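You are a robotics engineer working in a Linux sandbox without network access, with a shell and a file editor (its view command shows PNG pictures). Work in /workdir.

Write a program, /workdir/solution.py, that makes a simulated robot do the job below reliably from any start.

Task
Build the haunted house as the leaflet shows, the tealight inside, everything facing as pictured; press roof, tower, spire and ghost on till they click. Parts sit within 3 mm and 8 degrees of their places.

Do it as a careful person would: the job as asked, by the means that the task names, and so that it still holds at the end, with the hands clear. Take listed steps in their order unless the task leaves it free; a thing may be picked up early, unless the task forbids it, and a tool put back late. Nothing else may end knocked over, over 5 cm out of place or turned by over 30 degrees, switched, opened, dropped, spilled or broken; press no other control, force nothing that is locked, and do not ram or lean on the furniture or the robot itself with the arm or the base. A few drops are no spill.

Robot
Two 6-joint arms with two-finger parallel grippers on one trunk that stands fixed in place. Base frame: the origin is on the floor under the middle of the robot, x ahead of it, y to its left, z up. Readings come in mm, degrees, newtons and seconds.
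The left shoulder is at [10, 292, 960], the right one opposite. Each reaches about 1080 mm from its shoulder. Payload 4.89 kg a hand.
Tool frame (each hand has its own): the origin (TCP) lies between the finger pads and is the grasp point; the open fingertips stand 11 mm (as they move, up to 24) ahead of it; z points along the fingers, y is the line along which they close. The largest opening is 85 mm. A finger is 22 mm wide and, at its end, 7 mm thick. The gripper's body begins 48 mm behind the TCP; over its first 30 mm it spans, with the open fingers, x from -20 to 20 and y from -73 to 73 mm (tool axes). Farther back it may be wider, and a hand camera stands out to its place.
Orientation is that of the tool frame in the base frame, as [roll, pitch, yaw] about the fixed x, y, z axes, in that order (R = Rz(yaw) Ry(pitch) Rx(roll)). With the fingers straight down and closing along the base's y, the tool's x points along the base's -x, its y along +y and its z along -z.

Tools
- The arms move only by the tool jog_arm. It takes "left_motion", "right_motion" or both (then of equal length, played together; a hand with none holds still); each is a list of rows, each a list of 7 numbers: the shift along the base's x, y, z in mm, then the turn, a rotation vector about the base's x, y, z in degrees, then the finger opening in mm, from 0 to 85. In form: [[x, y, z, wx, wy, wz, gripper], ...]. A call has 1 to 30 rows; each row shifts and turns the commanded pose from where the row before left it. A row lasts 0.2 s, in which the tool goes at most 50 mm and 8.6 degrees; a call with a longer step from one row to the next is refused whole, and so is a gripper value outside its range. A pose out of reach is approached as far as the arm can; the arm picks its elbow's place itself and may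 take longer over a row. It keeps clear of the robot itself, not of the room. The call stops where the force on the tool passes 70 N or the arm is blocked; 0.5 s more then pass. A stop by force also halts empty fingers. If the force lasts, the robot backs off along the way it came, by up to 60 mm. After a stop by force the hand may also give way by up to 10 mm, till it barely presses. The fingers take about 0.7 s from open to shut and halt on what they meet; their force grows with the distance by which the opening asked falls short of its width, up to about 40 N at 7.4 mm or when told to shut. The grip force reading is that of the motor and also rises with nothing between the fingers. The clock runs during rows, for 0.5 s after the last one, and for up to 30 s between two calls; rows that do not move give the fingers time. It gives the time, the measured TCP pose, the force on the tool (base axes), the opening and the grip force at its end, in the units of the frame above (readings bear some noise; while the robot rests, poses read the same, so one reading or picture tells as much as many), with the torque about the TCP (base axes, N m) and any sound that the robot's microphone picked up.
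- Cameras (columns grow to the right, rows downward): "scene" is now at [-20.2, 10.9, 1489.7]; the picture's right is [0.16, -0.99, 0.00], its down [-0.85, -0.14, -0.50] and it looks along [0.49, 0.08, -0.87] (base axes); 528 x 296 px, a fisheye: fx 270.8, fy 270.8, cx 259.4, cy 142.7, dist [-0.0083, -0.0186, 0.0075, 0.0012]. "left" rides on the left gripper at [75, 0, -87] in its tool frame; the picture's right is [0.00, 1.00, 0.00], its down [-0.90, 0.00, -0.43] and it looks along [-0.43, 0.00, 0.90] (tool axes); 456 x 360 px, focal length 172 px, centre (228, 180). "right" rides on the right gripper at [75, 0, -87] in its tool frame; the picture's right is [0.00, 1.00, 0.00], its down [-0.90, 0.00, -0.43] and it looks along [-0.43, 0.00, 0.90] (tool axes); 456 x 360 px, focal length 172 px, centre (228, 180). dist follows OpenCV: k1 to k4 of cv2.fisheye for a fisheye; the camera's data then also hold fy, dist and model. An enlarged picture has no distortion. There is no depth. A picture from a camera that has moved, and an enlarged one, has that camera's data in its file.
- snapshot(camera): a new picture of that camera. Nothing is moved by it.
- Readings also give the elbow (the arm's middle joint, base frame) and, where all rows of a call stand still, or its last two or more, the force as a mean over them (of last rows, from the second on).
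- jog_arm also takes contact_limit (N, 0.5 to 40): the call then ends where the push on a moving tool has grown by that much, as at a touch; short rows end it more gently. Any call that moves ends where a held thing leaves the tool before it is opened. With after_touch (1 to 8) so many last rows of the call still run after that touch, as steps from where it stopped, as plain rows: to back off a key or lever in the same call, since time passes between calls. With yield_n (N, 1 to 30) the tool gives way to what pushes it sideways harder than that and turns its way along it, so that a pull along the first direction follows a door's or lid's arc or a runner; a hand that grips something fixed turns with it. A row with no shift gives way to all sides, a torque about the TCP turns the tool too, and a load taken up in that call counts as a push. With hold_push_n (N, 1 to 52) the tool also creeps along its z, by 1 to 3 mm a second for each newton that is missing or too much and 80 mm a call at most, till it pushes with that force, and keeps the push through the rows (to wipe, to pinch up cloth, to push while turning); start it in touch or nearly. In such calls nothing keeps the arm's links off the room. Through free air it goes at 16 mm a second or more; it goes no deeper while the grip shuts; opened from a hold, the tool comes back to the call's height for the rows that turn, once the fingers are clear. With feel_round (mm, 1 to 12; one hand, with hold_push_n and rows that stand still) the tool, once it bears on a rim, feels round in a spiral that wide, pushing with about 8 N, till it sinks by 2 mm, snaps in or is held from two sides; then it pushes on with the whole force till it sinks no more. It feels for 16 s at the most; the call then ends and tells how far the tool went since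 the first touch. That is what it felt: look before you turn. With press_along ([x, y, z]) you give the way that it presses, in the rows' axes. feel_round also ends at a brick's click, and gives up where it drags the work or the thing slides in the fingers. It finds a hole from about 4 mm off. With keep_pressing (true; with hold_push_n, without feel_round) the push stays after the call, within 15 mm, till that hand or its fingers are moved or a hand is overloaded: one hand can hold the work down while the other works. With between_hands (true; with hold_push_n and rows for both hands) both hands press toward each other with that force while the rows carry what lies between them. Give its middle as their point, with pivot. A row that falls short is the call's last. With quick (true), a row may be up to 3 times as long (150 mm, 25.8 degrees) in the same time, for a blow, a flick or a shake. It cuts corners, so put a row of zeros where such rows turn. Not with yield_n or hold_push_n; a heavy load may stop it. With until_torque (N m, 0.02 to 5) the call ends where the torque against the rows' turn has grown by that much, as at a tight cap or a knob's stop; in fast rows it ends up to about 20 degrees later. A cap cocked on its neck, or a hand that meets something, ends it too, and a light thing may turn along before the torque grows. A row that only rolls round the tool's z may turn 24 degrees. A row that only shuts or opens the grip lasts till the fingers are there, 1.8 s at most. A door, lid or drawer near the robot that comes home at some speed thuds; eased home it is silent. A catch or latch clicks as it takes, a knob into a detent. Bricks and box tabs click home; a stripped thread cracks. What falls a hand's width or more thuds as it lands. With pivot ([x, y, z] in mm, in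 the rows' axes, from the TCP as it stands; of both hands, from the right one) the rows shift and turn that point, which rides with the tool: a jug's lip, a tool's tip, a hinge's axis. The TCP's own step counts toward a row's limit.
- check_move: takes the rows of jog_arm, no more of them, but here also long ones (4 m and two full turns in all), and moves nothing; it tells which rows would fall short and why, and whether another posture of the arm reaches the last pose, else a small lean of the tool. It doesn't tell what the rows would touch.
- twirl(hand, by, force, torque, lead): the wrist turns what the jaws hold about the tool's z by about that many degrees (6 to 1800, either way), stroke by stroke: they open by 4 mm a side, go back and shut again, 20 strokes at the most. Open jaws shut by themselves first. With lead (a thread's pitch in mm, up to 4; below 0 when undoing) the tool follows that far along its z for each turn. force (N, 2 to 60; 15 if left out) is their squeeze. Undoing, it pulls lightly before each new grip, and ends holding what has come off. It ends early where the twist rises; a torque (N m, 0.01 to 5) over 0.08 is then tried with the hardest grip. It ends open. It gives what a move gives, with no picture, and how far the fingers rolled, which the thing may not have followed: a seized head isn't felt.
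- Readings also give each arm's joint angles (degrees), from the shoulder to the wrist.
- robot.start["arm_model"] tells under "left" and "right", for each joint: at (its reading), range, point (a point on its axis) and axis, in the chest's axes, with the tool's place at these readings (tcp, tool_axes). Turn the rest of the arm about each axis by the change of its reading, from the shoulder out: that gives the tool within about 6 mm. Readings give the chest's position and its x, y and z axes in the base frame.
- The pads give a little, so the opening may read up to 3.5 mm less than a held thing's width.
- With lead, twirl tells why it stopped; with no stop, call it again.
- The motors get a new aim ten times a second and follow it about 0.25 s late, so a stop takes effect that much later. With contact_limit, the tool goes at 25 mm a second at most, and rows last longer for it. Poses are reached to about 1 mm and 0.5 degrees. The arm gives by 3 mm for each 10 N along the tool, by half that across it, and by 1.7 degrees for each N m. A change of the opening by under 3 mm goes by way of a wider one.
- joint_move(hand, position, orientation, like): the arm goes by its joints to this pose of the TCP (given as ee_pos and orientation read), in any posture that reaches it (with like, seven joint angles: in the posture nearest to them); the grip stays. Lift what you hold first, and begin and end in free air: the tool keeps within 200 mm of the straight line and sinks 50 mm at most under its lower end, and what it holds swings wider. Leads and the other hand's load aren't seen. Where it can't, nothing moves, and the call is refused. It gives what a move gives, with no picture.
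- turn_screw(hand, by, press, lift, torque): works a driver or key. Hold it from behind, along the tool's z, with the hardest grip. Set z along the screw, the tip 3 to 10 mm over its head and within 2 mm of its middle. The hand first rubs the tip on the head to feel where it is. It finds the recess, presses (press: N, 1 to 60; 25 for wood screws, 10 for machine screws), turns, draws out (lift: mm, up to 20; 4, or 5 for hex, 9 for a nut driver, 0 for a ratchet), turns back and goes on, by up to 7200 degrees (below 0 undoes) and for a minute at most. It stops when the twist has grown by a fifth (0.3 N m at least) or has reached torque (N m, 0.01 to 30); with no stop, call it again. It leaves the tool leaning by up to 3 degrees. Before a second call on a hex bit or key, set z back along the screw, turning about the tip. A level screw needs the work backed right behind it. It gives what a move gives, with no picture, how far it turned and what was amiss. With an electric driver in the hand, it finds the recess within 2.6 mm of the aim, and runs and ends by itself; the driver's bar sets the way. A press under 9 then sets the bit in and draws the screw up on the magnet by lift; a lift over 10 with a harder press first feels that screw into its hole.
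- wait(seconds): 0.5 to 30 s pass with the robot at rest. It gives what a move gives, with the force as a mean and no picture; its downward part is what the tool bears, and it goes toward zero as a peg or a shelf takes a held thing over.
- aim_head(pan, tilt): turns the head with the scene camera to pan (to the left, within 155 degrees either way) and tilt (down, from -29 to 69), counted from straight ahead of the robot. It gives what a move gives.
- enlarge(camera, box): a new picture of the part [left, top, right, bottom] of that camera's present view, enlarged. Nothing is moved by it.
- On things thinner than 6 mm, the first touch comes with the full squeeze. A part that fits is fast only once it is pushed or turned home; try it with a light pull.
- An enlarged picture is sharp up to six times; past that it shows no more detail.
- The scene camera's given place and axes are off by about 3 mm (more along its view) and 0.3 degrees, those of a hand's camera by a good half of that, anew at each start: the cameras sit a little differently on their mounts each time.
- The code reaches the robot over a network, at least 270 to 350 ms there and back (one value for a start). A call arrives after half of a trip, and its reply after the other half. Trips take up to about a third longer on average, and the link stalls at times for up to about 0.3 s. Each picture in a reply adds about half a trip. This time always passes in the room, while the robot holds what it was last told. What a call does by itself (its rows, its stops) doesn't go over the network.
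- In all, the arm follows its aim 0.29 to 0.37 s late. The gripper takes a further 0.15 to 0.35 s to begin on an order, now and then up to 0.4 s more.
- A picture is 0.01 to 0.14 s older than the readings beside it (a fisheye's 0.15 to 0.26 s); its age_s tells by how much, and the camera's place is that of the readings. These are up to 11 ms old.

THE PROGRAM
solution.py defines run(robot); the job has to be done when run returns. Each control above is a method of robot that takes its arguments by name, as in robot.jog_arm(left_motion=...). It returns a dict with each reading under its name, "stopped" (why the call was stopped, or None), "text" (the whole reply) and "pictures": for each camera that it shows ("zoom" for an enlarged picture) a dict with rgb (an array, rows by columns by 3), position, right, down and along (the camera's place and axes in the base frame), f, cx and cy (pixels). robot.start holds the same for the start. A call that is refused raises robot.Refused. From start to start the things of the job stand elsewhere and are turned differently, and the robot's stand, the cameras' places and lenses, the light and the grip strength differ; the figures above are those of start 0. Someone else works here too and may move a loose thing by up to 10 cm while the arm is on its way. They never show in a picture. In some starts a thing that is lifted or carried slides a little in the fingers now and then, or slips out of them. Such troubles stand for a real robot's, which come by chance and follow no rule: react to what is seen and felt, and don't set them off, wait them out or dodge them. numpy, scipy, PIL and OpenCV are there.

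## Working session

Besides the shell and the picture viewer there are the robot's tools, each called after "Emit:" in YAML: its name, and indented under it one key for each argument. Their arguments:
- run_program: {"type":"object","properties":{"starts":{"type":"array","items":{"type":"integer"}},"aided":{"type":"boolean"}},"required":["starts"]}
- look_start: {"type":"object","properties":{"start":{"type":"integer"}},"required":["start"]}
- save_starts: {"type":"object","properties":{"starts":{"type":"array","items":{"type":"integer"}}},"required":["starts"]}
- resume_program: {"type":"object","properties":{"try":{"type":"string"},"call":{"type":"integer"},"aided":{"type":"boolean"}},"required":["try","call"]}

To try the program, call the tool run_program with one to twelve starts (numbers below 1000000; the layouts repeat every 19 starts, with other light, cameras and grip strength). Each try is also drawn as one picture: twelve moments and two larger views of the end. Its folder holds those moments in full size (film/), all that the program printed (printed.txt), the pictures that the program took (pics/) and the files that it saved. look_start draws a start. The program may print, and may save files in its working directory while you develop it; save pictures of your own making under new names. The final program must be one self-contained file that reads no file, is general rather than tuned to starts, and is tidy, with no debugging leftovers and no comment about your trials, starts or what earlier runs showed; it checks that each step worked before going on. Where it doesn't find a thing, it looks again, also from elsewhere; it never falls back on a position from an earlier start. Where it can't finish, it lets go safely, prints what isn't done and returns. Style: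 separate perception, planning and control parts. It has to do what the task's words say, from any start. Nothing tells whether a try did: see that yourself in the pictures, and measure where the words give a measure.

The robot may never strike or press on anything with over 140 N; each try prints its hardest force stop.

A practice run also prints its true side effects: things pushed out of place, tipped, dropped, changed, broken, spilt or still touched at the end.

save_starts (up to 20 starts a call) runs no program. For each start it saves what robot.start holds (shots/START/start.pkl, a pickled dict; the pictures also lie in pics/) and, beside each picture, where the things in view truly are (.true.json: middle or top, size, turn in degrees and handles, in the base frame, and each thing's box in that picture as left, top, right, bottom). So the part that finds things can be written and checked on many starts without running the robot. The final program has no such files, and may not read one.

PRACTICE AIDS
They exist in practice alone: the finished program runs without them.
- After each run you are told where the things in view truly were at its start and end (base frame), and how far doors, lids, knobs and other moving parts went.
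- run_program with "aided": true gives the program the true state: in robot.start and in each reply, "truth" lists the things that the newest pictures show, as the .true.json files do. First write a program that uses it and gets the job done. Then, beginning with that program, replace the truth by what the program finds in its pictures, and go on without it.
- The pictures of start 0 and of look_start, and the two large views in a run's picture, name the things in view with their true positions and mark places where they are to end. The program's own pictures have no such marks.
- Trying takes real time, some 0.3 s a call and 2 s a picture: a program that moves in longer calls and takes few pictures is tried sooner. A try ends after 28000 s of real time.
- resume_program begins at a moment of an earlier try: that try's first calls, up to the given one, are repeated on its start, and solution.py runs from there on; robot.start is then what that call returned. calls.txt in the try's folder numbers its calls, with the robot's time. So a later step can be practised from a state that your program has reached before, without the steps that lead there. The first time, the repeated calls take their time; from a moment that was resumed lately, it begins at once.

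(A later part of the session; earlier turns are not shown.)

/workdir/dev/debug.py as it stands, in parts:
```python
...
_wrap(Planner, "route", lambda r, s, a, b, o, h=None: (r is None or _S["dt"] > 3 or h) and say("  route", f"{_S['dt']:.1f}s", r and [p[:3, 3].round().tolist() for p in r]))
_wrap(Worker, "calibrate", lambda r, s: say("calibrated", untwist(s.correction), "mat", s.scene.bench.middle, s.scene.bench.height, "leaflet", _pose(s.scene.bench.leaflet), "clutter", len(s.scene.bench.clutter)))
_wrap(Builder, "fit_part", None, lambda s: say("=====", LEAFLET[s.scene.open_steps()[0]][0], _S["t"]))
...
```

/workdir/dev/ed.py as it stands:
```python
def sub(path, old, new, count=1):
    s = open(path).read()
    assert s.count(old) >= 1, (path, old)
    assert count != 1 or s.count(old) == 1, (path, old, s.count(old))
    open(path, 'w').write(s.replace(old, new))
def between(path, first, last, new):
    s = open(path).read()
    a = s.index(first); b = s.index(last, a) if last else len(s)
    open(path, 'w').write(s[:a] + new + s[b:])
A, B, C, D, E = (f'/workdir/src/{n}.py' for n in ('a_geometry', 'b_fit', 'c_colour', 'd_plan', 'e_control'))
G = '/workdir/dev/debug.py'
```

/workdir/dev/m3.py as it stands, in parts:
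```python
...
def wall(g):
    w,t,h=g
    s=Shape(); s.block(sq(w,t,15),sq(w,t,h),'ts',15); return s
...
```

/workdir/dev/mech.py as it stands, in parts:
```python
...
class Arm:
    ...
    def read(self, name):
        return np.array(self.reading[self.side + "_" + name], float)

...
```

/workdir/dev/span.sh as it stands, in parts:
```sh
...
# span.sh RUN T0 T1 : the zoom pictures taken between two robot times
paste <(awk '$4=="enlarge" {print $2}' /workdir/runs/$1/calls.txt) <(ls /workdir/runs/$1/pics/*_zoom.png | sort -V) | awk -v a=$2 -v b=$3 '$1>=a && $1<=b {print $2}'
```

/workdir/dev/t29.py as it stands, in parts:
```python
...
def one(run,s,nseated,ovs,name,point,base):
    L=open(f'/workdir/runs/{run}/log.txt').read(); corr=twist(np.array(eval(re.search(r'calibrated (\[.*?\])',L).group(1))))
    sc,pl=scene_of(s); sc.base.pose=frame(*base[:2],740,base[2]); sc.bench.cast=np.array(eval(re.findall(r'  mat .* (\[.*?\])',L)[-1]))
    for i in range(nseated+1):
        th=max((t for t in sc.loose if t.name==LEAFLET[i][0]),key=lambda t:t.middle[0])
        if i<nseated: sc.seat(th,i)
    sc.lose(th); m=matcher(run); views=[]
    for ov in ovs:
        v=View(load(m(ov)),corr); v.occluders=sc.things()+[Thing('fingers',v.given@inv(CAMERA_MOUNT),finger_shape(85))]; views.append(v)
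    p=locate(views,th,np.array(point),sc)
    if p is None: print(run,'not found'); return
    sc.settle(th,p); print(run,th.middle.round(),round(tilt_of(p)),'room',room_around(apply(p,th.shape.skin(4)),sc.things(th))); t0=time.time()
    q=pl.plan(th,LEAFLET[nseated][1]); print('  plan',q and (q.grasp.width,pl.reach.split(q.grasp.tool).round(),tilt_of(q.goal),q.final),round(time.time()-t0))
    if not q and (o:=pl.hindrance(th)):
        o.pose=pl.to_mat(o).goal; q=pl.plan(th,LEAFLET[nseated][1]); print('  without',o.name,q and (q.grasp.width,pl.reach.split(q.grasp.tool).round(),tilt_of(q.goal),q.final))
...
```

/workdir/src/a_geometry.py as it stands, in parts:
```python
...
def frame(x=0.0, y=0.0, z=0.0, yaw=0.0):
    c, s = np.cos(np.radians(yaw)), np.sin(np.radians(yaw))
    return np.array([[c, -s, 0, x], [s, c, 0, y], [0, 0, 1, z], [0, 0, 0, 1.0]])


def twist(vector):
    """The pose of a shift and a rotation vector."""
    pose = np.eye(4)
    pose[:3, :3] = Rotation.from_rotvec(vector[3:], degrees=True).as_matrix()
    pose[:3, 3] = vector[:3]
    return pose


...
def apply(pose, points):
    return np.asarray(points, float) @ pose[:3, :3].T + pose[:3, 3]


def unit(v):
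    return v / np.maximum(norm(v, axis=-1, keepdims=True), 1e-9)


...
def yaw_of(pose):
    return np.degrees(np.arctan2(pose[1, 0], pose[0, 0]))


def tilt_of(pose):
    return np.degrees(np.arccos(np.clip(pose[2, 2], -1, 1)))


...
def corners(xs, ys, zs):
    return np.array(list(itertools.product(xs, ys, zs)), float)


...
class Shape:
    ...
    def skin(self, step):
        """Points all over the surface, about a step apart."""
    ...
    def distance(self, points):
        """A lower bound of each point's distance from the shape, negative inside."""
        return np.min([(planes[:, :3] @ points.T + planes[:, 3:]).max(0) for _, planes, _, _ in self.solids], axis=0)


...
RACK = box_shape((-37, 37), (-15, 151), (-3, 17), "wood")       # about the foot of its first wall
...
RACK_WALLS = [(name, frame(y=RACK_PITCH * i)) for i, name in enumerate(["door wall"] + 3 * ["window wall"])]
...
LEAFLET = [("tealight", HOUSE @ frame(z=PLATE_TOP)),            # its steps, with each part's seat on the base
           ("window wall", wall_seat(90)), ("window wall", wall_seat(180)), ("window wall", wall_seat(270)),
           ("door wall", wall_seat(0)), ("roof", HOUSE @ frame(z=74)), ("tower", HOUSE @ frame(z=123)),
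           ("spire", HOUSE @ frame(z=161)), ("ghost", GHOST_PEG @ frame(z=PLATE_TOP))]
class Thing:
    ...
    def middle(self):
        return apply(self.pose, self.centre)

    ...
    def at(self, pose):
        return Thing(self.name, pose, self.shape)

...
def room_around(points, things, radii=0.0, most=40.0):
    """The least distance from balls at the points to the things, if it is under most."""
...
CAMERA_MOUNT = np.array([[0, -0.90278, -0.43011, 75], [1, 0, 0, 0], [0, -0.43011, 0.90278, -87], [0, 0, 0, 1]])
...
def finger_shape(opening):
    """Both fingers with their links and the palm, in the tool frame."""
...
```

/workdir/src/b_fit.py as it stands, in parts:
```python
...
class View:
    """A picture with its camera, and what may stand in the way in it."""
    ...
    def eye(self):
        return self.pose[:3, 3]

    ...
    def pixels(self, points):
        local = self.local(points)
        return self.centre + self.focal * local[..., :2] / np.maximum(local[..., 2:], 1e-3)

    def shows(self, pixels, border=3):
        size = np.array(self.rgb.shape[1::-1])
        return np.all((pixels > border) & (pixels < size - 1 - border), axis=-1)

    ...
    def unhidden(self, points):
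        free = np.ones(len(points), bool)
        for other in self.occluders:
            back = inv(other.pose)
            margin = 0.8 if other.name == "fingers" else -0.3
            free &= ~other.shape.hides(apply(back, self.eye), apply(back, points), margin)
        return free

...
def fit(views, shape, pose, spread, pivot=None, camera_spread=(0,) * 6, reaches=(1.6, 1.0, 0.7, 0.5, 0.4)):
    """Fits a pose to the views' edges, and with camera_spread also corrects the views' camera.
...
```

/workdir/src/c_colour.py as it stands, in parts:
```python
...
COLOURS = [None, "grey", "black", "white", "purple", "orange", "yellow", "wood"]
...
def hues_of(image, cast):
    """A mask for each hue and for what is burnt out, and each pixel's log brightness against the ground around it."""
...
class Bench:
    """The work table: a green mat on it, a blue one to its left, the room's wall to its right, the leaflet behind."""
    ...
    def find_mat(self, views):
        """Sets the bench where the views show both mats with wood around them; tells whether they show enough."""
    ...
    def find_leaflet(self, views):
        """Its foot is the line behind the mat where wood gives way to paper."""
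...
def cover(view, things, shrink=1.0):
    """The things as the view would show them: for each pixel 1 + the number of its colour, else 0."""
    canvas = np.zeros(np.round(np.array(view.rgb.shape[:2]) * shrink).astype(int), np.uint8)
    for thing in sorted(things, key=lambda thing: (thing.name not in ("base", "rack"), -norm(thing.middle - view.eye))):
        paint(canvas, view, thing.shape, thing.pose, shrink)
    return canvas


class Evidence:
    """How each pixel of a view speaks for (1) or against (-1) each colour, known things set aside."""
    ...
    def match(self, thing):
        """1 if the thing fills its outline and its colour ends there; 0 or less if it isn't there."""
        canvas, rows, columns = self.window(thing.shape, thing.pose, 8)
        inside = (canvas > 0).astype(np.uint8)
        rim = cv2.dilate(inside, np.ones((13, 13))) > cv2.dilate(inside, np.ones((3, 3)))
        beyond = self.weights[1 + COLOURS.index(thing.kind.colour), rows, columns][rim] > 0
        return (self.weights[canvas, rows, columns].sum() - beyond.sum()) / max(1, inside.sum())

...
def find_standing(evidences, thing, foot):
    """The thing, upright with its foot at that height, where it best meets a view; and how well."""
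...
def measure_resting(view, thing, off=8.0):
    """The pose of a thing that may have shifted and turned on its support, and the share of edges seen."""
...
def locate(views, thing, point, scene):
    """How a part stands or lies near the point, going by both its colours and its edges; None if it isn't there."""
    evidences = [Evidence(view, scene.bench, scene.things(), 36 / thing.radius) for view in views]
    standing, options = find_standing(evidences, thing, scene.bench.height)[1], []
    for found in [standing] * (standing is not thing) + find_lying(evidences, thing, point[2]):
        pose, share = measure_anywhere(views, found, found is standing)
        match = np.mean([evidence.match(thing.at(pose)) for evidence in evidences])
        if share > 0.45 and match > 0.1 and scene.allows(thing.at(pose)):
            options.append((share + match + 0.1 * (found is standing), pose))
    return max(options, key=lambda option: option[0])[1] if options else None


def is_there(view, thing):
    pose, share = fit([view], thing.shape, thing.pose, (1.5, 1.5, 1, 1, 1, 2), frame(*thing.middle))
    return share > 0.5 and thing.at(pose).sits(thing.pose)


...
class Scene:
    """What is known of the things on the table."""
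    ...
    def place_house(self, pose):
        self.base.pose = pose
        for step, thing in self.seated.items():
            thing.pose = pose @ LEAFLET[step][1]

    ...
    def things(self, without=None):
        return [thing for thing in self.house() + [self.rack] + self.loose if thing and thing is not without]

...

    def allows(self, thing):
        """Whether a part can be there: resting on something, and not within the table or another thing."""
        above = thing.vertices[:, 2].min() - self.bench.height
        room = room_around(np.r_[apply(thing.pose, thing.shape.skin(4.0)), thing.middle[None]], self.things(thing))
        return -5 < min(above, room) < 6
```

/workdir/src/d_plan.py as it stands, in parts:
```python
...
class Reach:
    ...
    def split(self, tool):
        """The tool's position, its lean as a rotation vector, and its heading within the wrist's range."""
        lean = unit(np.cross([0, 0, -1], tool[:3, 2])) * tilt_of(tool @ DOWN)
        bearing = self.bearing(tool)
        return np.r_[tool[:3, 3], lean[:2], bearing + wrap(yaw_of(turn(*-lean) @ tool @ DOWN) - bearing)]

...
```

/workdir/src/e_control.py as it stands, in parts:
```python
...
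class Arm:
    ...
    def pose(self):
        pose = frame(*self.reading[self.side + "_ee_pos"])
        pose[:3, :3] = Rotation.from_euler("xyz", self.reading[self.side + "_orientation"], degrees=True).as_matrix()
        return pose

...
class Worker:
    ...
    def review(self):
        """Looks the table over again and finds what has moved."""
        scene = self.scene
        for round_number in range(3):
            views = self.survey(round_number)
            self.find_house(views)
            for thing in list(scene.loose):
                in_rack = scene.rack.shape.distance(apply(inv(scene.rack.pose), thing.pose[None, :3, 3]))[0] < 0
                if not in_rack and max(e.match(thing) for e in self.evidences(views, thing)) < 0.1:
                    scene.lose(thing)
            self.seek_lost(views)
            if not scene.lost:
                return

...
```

View /workdir/pics/m.png

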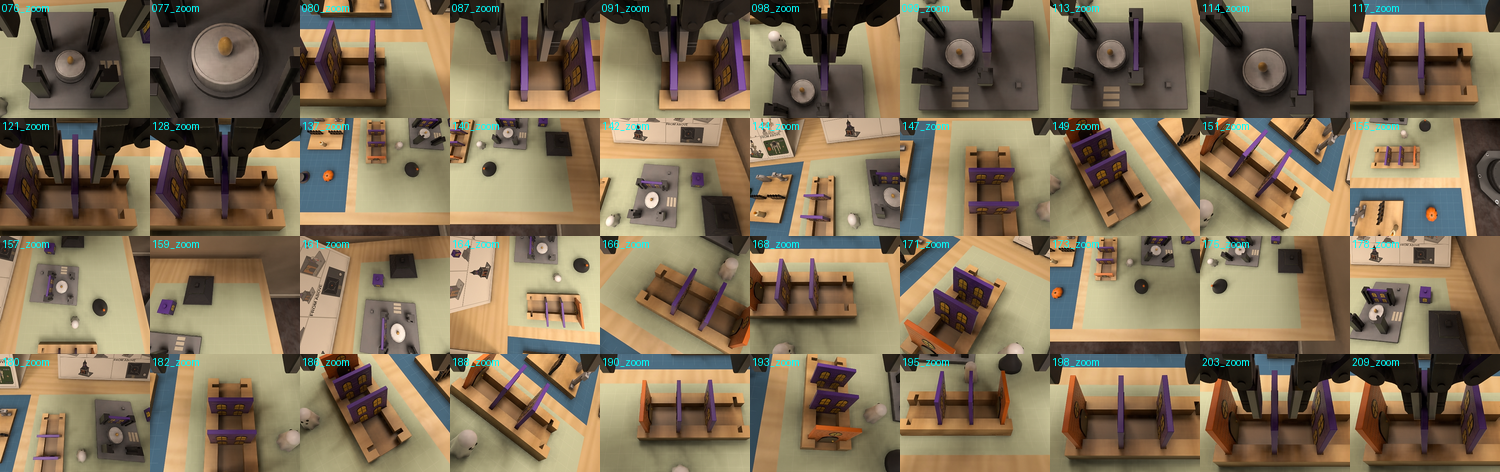

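```bash
cd /workdir && cat > dev/t30.py <<'EOF'
import sys, json, glob, subprocess, time
from PIL import Image
SRC = sys.argv[1] if len(sys.argv) > 1 else '/workdir/src'
exec(''.join(open(f).read() for f in sorted(glob.glob(SRC + '/*.py'))))
def load(run, n, occl=(), width=85):
    p = f'/workdir/runs/{run}/pics/{n:03d}_zoom'
    d = json.load(open(p + '.json')); d['rgb'] = np.array(Image.open(p + '.png').convert('RGB'))
    v = View(d); v.occluders = [*occl, Thing('fingers', v.given @ inv(CAMERA_MOUNT), finger_shape(width))]
    return v
def numbers(run):
    return sorted(int(f.split('/')[-1].split('_')[0]) for f in glob.glob(f'/workdir/runs/{run}/pics/*_zoom.png'))
def scene_of(run, base, door, slots, seated):
    s = Scene(Bench((640, -282))); ns = numbers(run)
    s.bench.find_mat([load(run, ns[0])]); vs = [load(run, n) for n in ns[1:5]]
    s.bench.find_mat(vs); s.bench.find_leaflet(vs)
    s.base = Thing('base', frame(base[0], base[1], 740, base[2]))
    s.rack = Thing('rack', frame(*door, 743, -90), RACK)
    s.loose = [Thing(RACK_WALLS[i][0], s.rack.pose @ RACK_WALLS[i][1]) for i in slots]
    s.seated = {i: Thing(LEAFLET[i][0], np.eye(4)) for i in seated}; s.place_house(s.base.pose)
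    return s
if __name__ == '__main__':
  for run, base, door, slots, seated, x, sets in [
      ('034_start89', (852, -283, -4), (739, -88), (0, 1), (0, 1), 827, [(147,149,151), (166,168,171), (182,186,188), (190,193,195)]),
      ('034_start95', (836, -218, -1), (689, -88), (0,), (0, 1, 2), 734, [(178,180,184), (198,202,204), (217,219,222), (233,236,239), (252,254,256), (259,261,263)])]:
    s = scene_of(run, base, door, slots, seated)
    al = Scene.allows
    for ns in sets:
        log = []
        s.allows = lambda t: (log.append((t.middle.round().tolist(), round(tilt_of(t.pose)), bool(al(s, t)))), al(s, t))[1]
        r = locate([load(run, n, s.things()) for n in ns], Thing('window wall', np.eye(4)), np.array([x, -88, 755.]), s)
        print(run, ns, r is not None and (apply(r, [0, 0, 35]).round(1).tolist(), round(yaw_of(r)), round(tilt_of(r))), log)
EOF
export OMP_NUM_THREADS=1 OPENBLAS_NUM_THREADS=1; python3 dev/t30.py
```

```text
034_start89 (147, 149, 151) False [([826.0, -86.0, 775.0], 0, False), ([824.0, -86.0, 778.0], 0, False), ([827.0, -86.0, 769.0], 177, False), ([825.0, -91.0, 777.0], 86, False), ([826.0, -84.0, 775.0], 88, False)]
034_start89 (166, 168, 171) False [([826.0, -86.0, 775.0], 0, False), ([826.0, -86.0, 775.0], 0, False), ([827.0, -87.0, 776.0], 176, False), ([827.0, -90.0, 780.0], 98, False), ([827.0, -87.0, 775.0], 87, False)]
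034_start89 (182, 186, 188) False [([826.0, -86.0, 775.0], 0, False), ([826.0, -87.0, 777.0], 4, False), ([826.0, -86.0, 767.0], 176, False), ([825.0, -88.0, 779.0], 90, False), ([826.0, -87.0, 775.0], 88, False)]
034_start89 (190, 193, 195) False [([824.0, -86.0, 775.0], 0, False), ([826.0, -85.0, 778.0], 4, False), ([826.0, -85.0, 769.0], 176, False), ([833.0, -91.0, 775.0], 17, False), ([829.0, -88.0, 778.0], 169, False)]
034_start95 (178, 180, 184) False [([726.0, -86.0, 777.0], 0, False), ([727.0, -87.0, 769.0], 175, False), ([730.0, -92.0, 776.0], 91, False), ([729.0, -86.0, 776.0], 89, False)]Traceback (most recent call last):
  File "/workdir/dev/t30.py", line 30, in <module>
    r = locate([load(run, n, s.things()) for n in ns], Thing('window wall', np.eye(4)), np.array([x, -88, 755.]), s)
                ~~~~^^^^^^^^^^^^^^^^^^^^
  File "/workdir/dev/t30.py", line 7, in load
    d = json.load(open(p + '.json')); d['rgb'] = np.array(Image.open(p + '.png').convert('RGB'))
                  ~~~~^^^^^^^^^^^^^
FileNotFoundError: [Errno 2] No such file or directory: '/workdir/runs/034_start95/pics/198_zoom.json'
```

```bash
cd /workdir && python3 - <<'EOF'
exec(open('/workdir/dev/ed.py').read())
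between(C, "    def allows(self, thing):", None, '''    def in_rack(self, thing):
        return room_around(thing.pose[None, :3, 3], [self.rack]) < 1

    def allows(self, thing):
        """Whether a part can be there: resting on something, and not within the table or anything but the rack."""
        points = np.r_[apply(thing.pose, thing.shape.skin(4.0)), thing.middle[None]]
        room = room_around(points, [other for other in self.things(thing) if other is not self.rack])
        return -5 < min(points[:, 2].min() - self.bench.height, room, max(0, room_around(points, [self.rack]))) < 6
''')
sub(C, '''    standing, options = find_standing(evidences, thing, scene.bench.height)[1], []
''', '''    standing, options = find_standing(evidences, thing, scene.bench.height)[1], []
    if scene.in_rack(standing):
        standing = find_standing(evidences, thing, scene.rack.pose[2, 3])[1]
''')
sub(E, '''                in_rack = scene.rack.shape.distance(apply(inv(scene.rack.pose), thing.pose[None, :3, 3]))[0] < 0
                if not in_rack and max(''', '''                if not scene.in_rack(thing) and max(''')
sub(C, '''def is_there(view, thing):''', '''def face_agreement(view, wall, bench):
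    """How much of a wall's face shows its colour, or of its markings theirs if that is less; 0 if it is hardly seen."""
    eye = apply(inv(wall.pose), view.eye)
    face = apply(wall.pose, corners(np.arange(-22, 23, 1.5), [2.5 * np.sign(eye[1])], np.arange(3, 68, 1.5)))
    seen = face[view.shows(view.pixels(face)) & view.unhidden(face)]
    if len(seen) / len(face) * abs(unit(eye - wall.centre)[1]) < 0.15:
        return 0.0
    evidence = Evidence(view, bench, detail=2.5)
    columns, rows = (view.pixels(seen) * evidence.shrink).round().astype(int).T
    expected = cover(view, [wall], evidence.shrink)[rows, columns]
    shown = evidence.weights[expected, rows + 1, columns + 1] > 0
    plain = expected == 1 + COLOURS.index(wall.kind.colour)
    return min(shown[area].sum() / max(1, area.sum()) for area in (plain, ~plain))


def is_there(view, thing):''')
EOF
sed -i 's/(198,202,204)/(199,202,204)/' dev/t30.py; ls runs/034_start95/pics/{19,25}*_zoom.png | tr '\n' ' '
cat > dev/t31.py <<'EOF'
import sys; sys.argv = sys.argv[:1] + ['/workdir/src'] + sys.argv[1:]
__name__ = 'x'; exec(open('/workdir/dev/t30.py').read())
import pickle
out = []
for d in sorted(glob.glob('/workdir/runs/' + sys.argv[2])):
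    run = d.split('/')[-1]; L = open(d + '/log.txt').read().split('\n')
    times = [float(l.split()[1]) for l in open(d + '/calls.txt') if l.split()[3] == 'enlarge']; ns = numbers(run)
    s = Scene(Bench((640, -282))); s.bench.find_mat([load(run, ns[0])]); vs = [load(run, n) for n in ns[1:5]]
    s.bench.find_mat(vs); s.bench.find_leaflet(vs)
    k, base, corr = -1, None, np.eye(4)
    for l in L:
        if l.startswith('calibrated'): corr = twist(np.array(eval(l[11:l.index(']') + 1])))
        if m := re.match(r'  rest base \[(\S+) (\S+) (\S+) yaw (\S+)', l): base = frame(*map(float, m.groups()))
        if 'SETBACK' in l and k >= 0: break
        if l.startswith('====='):
            k += 1; t = float(l.split()[-1])
            if k > 5: break
            i = max(j for j, x in enumerate(times) if x < t + 2.2)
            s.base = Thing('base', base); s.seated = {j: Thing(LEAFLET[j][0], np.eye(4)) for j in range(k)}; s.place_house(base)
            for n in ([ns[i]] if k else ns[5:10]):
              for j in range(1, 5):
                w = s.seated.get(j) or Thing(LEAFLET[j][0], base @ LEAFLET[j][1])
                v = load(run, n, s.things(w)); v.pose = v.given @ corr
                e = apply(inv(w.pose), v.eye)
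                out.append((run, n, j, j < k, bool(is_there(v, w)), round(float(face_agreement(v, w, s.bench)), 2), round(float(unit(e - w.centre)[1]), 2)))
pickle.dump(out, open('/tmp/t31_%s.pkl' % sys.argv[3], 'wb'))
EOF
export OMP_NUM_THREADS=1 OPENBLAS_NUM_THREADS=1; (python3 dev/t31.py '033_*' a; python3 dev/t31.py '030_*' b) & python3 dev/t30.py | cut -c1-110; wait
python3 - <<'EOF'
import pickle
o = pickle.load(open('/tmp/t31_a.pkl','rb')) + pickle.load(open('/tmp/t31_b.pkl','rb'))
for pres in (True, False):
    for door in (False, True):
        r = [x for x in o if x[3] == pres and (x[2] == 4) == door]
        print('present', pres, 'door', door, len(r), 'edge pass', sum(x[4] for x in r), 'agree', sorted(x[5] for x in r if x[5] > 0.1 or pres and abs(x[6]) > 0.25))
EOF
```

```text
runs/034_start95/pics/190_zoom.png runs/034_start95/pics/192_zoom.png runs/034_start95/pics/194_zoom.png runs/034_start95/pics/196_zoom.png runs/034_start95/pics/199_zoom.png runs/034_start95/pics/250_zoom.png runs/034_start95/pics/252_zoom.png runs/034_start95/pics/254_zoom.png runs/034_start95/pics/256_zoom.png runs/034_start95/pics/259_zoom.png 034_start89 (147, 149, 151) ([824.5, -86.5, 778.0], 90, 0) [([824.0, -86.0, 778.0], 0, True), ([824.0, -86.0, 
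034_start89 (166, 168, 171) ([826.8, -86.6, 776.4], 89, 176) [([825.0, -86.0, 778.0], 0, True), ([826.0, -86.0
034_start89 (182, 186, 188) ([825.6, -86.9, 776.6], -90, 4) [([824.0, -86.0, 778.0], 0, True), ([826.0, -87.0,
034_start89 (190, 193, 195) ([825.6, -85.2, 777.6], 90, 4) [([823.0, -86.0, 778.0], 0, True), ([826.0, -85.0, 
034_start95 (178, 180, 184) ([726.2, -85.9, 776.6], -90, 0) [([731.0, -93.0, 778.0], 0, True), ([726.0, -86.0,
034_start95 (199, 202, 204) ([729.9, -90.7, 778.2], -90, 4) [([728.0, -94.0, 778.0], 0, True), ([730.0, -91.0,
034_start95 (217, 219, 222) ([726.3, -87.1, 776.4], 90, 0) [([726.0, -87.0, 776.0], 0, True), ([729.0, -89.0, 
034_start95 (233, 236, 239) ([732.2, -85.9, 778.6], 90, 9) [([731.0, -85.0, 778.0], 0, True), ([732.0, -86.0, 
034_start95 (252, 254, 256) ([731.9, -88.3, 778.4], -90, 7) [([728.0, -94.0, 778.0], 0, True), ([732.0, -88.0,
034_start95 (259, 261, 263) ([732.9, -87.9, 772.0], 90, 6) [([733.0, -88.0, 772.0], 6, True), ([734.0, -88.0, 
present True door False 186 edge pass 186 agree [0.11, 0.24, 0.24, 0.26, 0.26, 0.26, 0.32, 0.35, 0.35, 0.38, 0.39, 0.39, 0.41, 0.44, 0.53, 0.53, 0.54, 0.54, 0.55, 0.56, 0.57, 0.57, 0.58, 0.6, 0.61, 0.61, 0.61, 0.63, 0.63, 0.64, 0.65, 0.65, 0.65, 0.66, 0.67, 0.68, 0.71, 0.71, 0.71, 0.71, 0.71, 0.71, 0.71, 0.72, 0.73, 0.73, 0.73, 0.74, 0.74, 0.74, 0.75, 0.75, 0.75, 0.75, 0.75, 0.75, 0.75, 0.76, 0.76, 0.76, 0.76, 0.76, 0.77, 0.77, 0.77, 0.77, 0.78, 0.78, 0.78, 0.78, 0.78, 0.78, 0.79, 0.79, 0.79, 0.79, 0.79, 0.79, 0.79, 0.79, 0.79, 0.79, 0.79, 0.8, 0.8, 0.8, 0.8, 0.8, 0.81, 0.81, 0.81, 0.81, 0.81, 0.81, 0.81, 0.81, 0.81, 0.82, 0.82, 0.82, 0.82, 0.83, 0.83, 0.83, 0.83, 0.83, 0.83, 0.83, 0.83, 0.84, 0.84, 0.85, 0.85, 0.85, 0.86, 0.86]
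present True door True 19 edge pass 19 agree []
present False door False 492 edge pass 45 agree []
present False door True 207 edge pass 28 agree [0.11, 0.11, 0.11, 0.11, 0.11, 0.12, 0.12, 0.12, 0.14, 0.15, 0.17, 0.28]
```

```bash
cd /workdir && python3 - <<'EOF'
exec(open('/workdir/dev/ed.py').read())
T='/workdir/dev/t30.py'
sub(T, "    v = View(d);", "    v = View(d, CORR.get(run, np.eye(4)));")
sub(T, "def load(", '''CORR = {}
def calib(run, base):
    vs = [load(run, n) for n in numbers(run)[5:10]]; b = Thing('base', frame(base[0], base[1], 740, base[2]))
    pose, share = fit(vs, b.shape, measure_resting(vs[0], b)[0], (3, 3, 3, 0, 0, 3), camera_spread=(3, 3, 3, 0.3, 0.3, 0.3), reaches=(3, 3, 2, 2, 1.5, 1, 1, 0.7, 0.5))
    CORR[run] = inv(vs[0].given) @ vs[0].pose; print('calib', share)
def load(''')
between(T, "    s = scene_of(run, base, door, slots, seated)\n    al", None, '''    calib(run, base); s = scene_of(run, base, door, slots, seated)
    for ns in sets:
        vs = [load(run, n, s.things()) for n in ns]; w = Thing('window wall', np.eye(4)); ma = measure_anywhere
        evs = [Evidence(v, s.bench, s.things(), 36 / w.radius) for v in vs]
        def spy(views, t, resting):
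            p, share = ma(views, t, resting); t = t.at(p)
            print('    ', t.middle.round(1), round(tilt_of(p)), resting, 'share %.2f match %.2f' % (share, np.mean([e.match(t) for e in evs])), np.round([face_agreement(v, t, s.bench) for v in vs], 2), s.allows(t))
            return p, share
        measure_anywhere = spy
        r = locate(vs, w, np.array([x, -88, 755.]), s); measure_anywhere = ma
        print(run, ns, r is not None and (apply(r, [0, 0, 35]).round(1).tolist(), round(yaw_of(r)), round(tilt_of(r))))
''')
EOF
export OMP_NUM_THREADS=1 OPENBLAS_NUM_THREADS=1; python3 dev/t30.py; python3 - <<'EOF'
import pickle
o = pickle.load(open('/tmp/t31_a.pkl','rb')) + pickle.load(open('/tmp/t31_b.pkl','rb'))
print([(x[0][9:],x[1],x[2],x[5],x[6]) for x in o if x[3] and 0 < x[5] < 0.55])
print([(x[0][9:],x[1],x[2],x[4],x[5],x[6]) for x in o if not x[3] and x[5] > 0.14])
EOF
```

```text
calib 0.9303655299162753
     [824.4 -86.8 778. ] 0 True share 0.77 match 0.42 [0.56 0.85 0.  ] True
     [826.8 -86.8 777.9] 4 False share 0.98 match 0.53 [0.74 0.84 0.  ] True
     [826.8 -86.8 777.9] 176 False share 0.98 match 0.36 [0.65 0.64 0.  ] True
     [826.1 -91.6 777. ] 94 False share 0.46 match 0.19 [0.35 0.53 0.  ] True
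     [826.7 -87.2 780. ] 93 False share 0.54 match 0.18 [0.42 0.48 0.  ] True
034_start89 (147, 149, 151) ([826.8, -86.8, 777.9], 90, 4)
     [824.  -86.8 778. ] 0 True share 0.66 match 0.39 [0.   0.   0.73] True
     [826.5 -86.7 777.4] 4 False share 0.96 match 0.48 [0.   0.   0.84] True
     [826.9 -86.7 769.8] 177 False share 0.65 match 0.37 [0.   0.   0.91] False
     [826.9 -89.9 775.9] 93 False share 0.51 match 0.21 [0.   0.   0.54] True
     [827.  -80.9 776.4] 93 False share 0.46 match 0.18 [0.   0.   0.52] True
034_start89 (166, 168, 171) ([826.5, -86.7, 777.4], -90, 4)
     [824.2 -86.7 778. ] 0 True share 0.78 match 0.44 [0.69 0.78 0.  ] True
     [826.6 -86.6 777.5] 4 False share 0.99 match 0.54 [0.81 0.84 0.  ] True
     [826.9 -86.5 770.2] 179 False share 0.66 match 0.40 [0.78 0.82 0.  ] True
     [826.3 -88.3 775.3] 90 False share 0.51 match 0.16 [0.46 0.54 0.  ] True
     [826.9 -84.5 776.1] 83 False share 0.48 match 0.17 [0.49 0.48 0.  ] True
034_start89 (182, 186, 188) ([826.6, -86.6, 777.5], 90, 4)
     [824.1 -86.4 778. ] 0 True share 0.67 match 0.30 [0.   0.71 0.  ] True
     [826.6 -86.8 777.5] 4 False share 0.94 match 0.44 [0.   0.82 0.  ] True
     [826.6 -86.7 777.4] 176 False share 0.94 match 0.28 [0.   0.64 0.  ] True
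     [834.3 -92.2 775. ] 17 False share 0.59 match 0.32 [0.   0.75 0.  ] True
     [827.7 -92.3 775. ] 99 False share 0.62 match 0.18 [0.13 0.53 0.  ] True
034_start89 (190, 193, 195) ([826.6, -86.8, 777.5], -90, 4)
calib 0.9423784225582346
     [728.4 -87.5 778. ] 0 True share 0.73 match 0.48 [0.48 0.   0.83] True
     [731.  -87.7 778.3] 4 False share 0.96 match 0.57 [0.6  0.28 0.84] True
     [732.  -87.6 768.8] 173 False share 0.68 match 0.38 [0.   0.   0.83] False
     [731.2 -92.1 782.4] 96 False share 0.53 match 0.17 [0.36 0.17 0.47] True
     [731.7 -84.1 780.2] 79 False share 0.43 match 0.17 [0.34 0.28 0.47] True
034_start95 (178, 180, 184) ([731.0, -87.7, 778.3], -90, 4)
     [728.4 -87.5 778. ] 0 True share 0.70 match 0.37 [0.44 0.   0.65] True
     [730.8 -87.5 778.1] 4 False share 0.91 match 0.52 [0.56 0.44 0.8 ] True
     [731.8 -87.5 766.3] 175 False share 0.65 match 0.31 [0.33 0.   0.66] False
     [731.2 -85.1 777.9] 94 False share 0.46 match 0.15 [0.38 0.24 0.5 ] True
     [730.7 -92.3 780. ] 89 False share 0.38 match 0.07 [0.31 0.   0.37] True
034_start95 (199, 202, 204) ([730.8, -87.5, 778.1], -90, 4)
     [728.5 -87.5 778. ] 0 True share 0.73 match 0.47 [0.45 0.   0.83] True
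     [731.1 -87.6 778. ] 4 False share 0.95 match 0.59 [0.57 0.44 0.82] True
     [731.5 -87.6 773.2] 178 False share 0.72 match 0.39 [0.47 0.   0.83] True
     [732.2 -92.8 776.4] 97 False share 0.59 match 0.14 [0.   0.23 0.52] True
     [731.2 -83.5 780.4] 82 False share 0.36 match 0.17 [0.27 0.4  0.5 ] True
034_start95 (217, 219, 222) ([731.1, -87.6, 778.0], -90, 4)
     [728.5 -87.7 778. ] 0 True share 0.67 match 0.41 [0.53 0.64 0.6 ] True
     [731.4 -87.7 778.1] 5 False share 0.97 match 0.58 [0.67 0.71 0.75] True
     [732.5 -87.6 765.7] 174 False share 0.77 match 0.32 [0.46 0.61 0.62] False
     [731.4 -90.8 777.5] 100 False share 0.53 match 0.14 [0.34 0.38 0.59] True
     [731.8 -81.6 779.5] 95 False share 0.53 match 0.14 [0.32 0.35 0.48] True
034_start95 (233, 236, 239) ([731.4, -87.7, 778.1], 90, 5)
     [728.4 -87.4 778. ] 0 True share 0.72 match 0.37 [0.45 0.   0.63] True
     [730.8 -87.6 778.2] 4 False share 0.94 match 0.51 [0.56 0.   0.74] True
     [730.8 -87.6 778. ] 176 False share 0.94 match 0.33 [0.47 0.   0.64] True
     [729.  -84.3 779.1] 94 False share 0.48 match 0.07 [0.24 0.29 0.46] True
     [730.5 -93.3 780.2] 93 False share 0.46 match 0.08 [0.22 0.27 0.4 ] True
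034_start95 (252, 254, 256) ([730.8, -87.6, 778.2], -90, 4)
     [728.4 -87.3 778. ] 0 True share 0.68 match 0.31 [0.   0.56 0.  ] True
     [731.2 -87.6 777.8] 4 False share 0.98 match 0.48 [0.   0.73 0.  ] True
     [731.9 -87.9 766.4] 176 False share 0.76 match 0.31 [0.   0.59 0.  ] False
     [731.4 -83.7 784.6] 89 False share 0.60 match 0.20 [0.   0.48 0.45] True
     [730.7 -94.5 784.6] 90 False share 0.87 match 0.19 [0.   0.37 0.26] True
034_start95 (259, 261, 263) ([731.2, -87.6, 777.8], -90, 4)
[('73', 237, 2, 0.41, 0.29), ('73', 237, 3, 0.26, -0.21), ('74', 200, 2, 0.44, -0.19), ('75', 250, 2, 0.38, 0.29), ('76', 210, 3, 0.35, -0.2), ('77', 162, 1, 0.32, -0.21), ('77', 243, 1, 0.24, -0.2), ('78', 225, 3, 0.09, -0.19), ('79', 216, 3, 0.07, -0.19), ('80', 212, 1, 0.53, 0.3), ('80', 212, 2, 0.09, -0.19), ('80', 247, 2, 0.35, 0.29), ('82', 165, 1, 0.54, -0.2), ('83', 238, 3, 0.39, -0.2), ('61', 211, 1, 0.26, 0.3), ('61', 242, 2, 0.39, 0.3), ('63', 152, 1, 0.53, -0.2), ('64', 239, 3, 0.26, -0.21), ('67', 169, 2, 0.07, -0.19), ('67', 197, 2, 0.54, 0.29), ('67', 197, 3, 0.09, -0.2), ('69', 199, 2, 0.11, -0.19), ('70', 239, 3, 0.24, -0.21)]
[('73', 24, 4, False, 0.28, 0.21), ('74', 150, 4, False, 0.15, 0.3), ('69', 29, 4, False, 0.17, 0.27)]
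```

```bash
cd /workdir && cat > dev/t32.py <<'EOF'
import sys; sys.argv = sys.argv[:1] + ['/workdir/src'] + sys.argv[1:]
__name__ = 'x'; exec(open('/workdir/dev/t30.py').read())
for d in sorted(sum((glob.glob('/workdir/runs/' + a) for a in sys.argv[2:]), [])):
    run = d.split('/')[-1]; T = open(d + '/log.txt').read()
    m = re.search(r'  rest door wall \[(\S+) (\S+) (\S+) yaw (\S+)', T); c = re.findall(r'calibrated (\[.*?\])', T)
    if not m or not c: continue
    x, y, z, _ = map(float, m.groups()); CORR[run] = twist(np.array(eval(c[-1])))
    t1 = float(re.search(r'===== door wall (\S+)', T).group(1))
    times = [float(l.split()[1]) for l in open(d + '/calls.txt') if l.split()[3] == 'enlarge']; ns = numbers(run)
    s = scene_of(run, (0, 0, 0), (x, y), (0, 1, 2, 3), ()); w = s.loose[0]; res = []
    for n, t in zip(ns[1:], times[1:]):
        if t > t1: break
        v = load(run, n, s.things(w), 22)
        if (a := face_agreement(v, w, s.bench)) > 0: res.append((round(float(a), 2), n))
    print(run[4:], [r[0] for r in sorted(res)[::-1][:5]], end='; ')
EOF
export OMP_NUM_THREADS=1 OPENBLAS_NUM_THREADS=1; ls runs | cut -c1-3 | uniq -c | tail -12 | tr '\n' ' '; python3 dev/t32.py '033_*' '030_*' > /tmp/a.txt & python3 dev/t32.py '02[6-9]_*' > /tmp/b.txt; wait; cat /tmp/a.txt /tmp/b.txt
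```

```text
      1 023       3 024       3 025       1 026      10 027       9 028       6 029      12 030       8 031       4 032      12 033      12 034 start61 [0.38, 0.37, 0.35]; start62 [0.53, 0.44, 0.41]; start63 [0.77, 0.62, 0.58]; start64 [0.69, 0.6, 0.53]; start65 [0.78, 0.69, 0.6]; start66 [0.76, 0.7, 0.64]; start67 [0.66, 0.63, 0.51]; start68 [0.48, 0.42, 0.36]; start69 [0.82, 0.82, 0.74]; start70 [0.73, 0.7, 0.63]; start71 [0.85, 0.79, 0.77, 0.73, 0.69]; start72 [0.81, 0.77, 0.63, 0.59, 0.55]; start73 [0.44, 0.42, 0.35]; start74 [0.78, 0.77, 0.67]; start75 [0.68, 0.61, 0.6]; start76 [0.51, 0.49, 0.39]; start77 [0.57, 0.53, 0.46]; start78 [0.84, 0.82, 0.76]; start79 [0.36, 0.32, 0.29]; start80 [0.56, 0.52, 0.51]; start81 [0.7, 0.69, 0.65]; start82 [0.77, 0.7, 0.6]; start83 [0.76, 0.74, 0.55]; start84 [0.48, 0.44, 0.42]; Traceback (most recent call last):
  File "/workdir/dev/t32.py", line 4, in <module>
    run = d.split('/')[-1]; T = open(d + '/log.txt').read()
                                ~~~~^^^^^^^^^^^^^^^^
FileNotFoundError: [Errno 2] No such file or directory: '/workdir/runs/026_start0/log.txt'
```

```bash
cd /workdir && cat > dev/t33.py <<'EOF'
import sys; sys.argv = sys.argv[:1] + ['/workdir/src'] + sys.argv[1:]
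__name__ = 'x'; exec(open('/workdir/dev/t30.py').read())
tiles = []
PAL = {"mat": (0,160,0), "wood": (200,170,120), "blue": (0,0,255), "neutral": (150,150,150), "purple": (150,0,200), "orange": (255,100,0), "yellow": (255,255,0), "burnt": (255,255,255)}
for run in sys.argv[2:]:
    d = '/workdir/runs/' + run; T = open(d + '/log.txt').read()
    m = re.search(r'  rest door wall \[(\S+) (\S+) (\S+) yaw (\S+)', T); c = re.findall(r'calibrated (\[.*?\])', T)
    x, y, z, _ = map(float, m.groups()); CORR[run] = twist(np.array(eval(c[-1])))
    ns = numbers(run); s = scene_of(run, (0, 0, 0), (x, y), (0, 1, 2, 3), ()); w = s.loose[0]
    t1 = float(re.search(r'===== door wall (\S+)', T).group(1))
    times = [float(l.split()[1]) for l in open(d + '/calls.txt') if l.split()[3] == 'enlarge']
    res = [(face_agreement(load(run, n, s.things(w), 22), w, s.bench), n) for n, t in zip(ns[1:], times[1:]) if t < t1]
    a, n = max(res); v = load(run, n); hues, light = hues_of(v.image, s.bench.cast); print(run, n, a)
    im = np.zeros_like(v.rgb)
    for k, col in PAL.items(): im[hues[k]] = col
    im[light < -0.95] //= 2
    rgb = v.rgb.copy(); c = cover(v, [w]); rgb[cv2.Canny(c * 30, 10, 20) > 0] = (0, 255, 255)
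    tiles.append(np.vstack([rgb[::-1, ::-1], im[::-1, ::-1]]))
Image.fromarray(np.hstack(tiles)).resize((int(456*len(tiles)*0.7), 504)).save('/workdir/pics/m.png')
EOF
export OMP_NUM_THREADS=1 OPENBLAS_NUM_THREADS=1; python3 dev/t33.py 030_start61 033_start73 033_start79 033_start84 033_start78
```

```text
030_start61 187 0.3840304182509506
033_start73 179 0.4377358490566038
033_start79 161 0.36015325670498083
033_start84 159 0.4849624060150376
033_start78 167 0.8449612403100775
```

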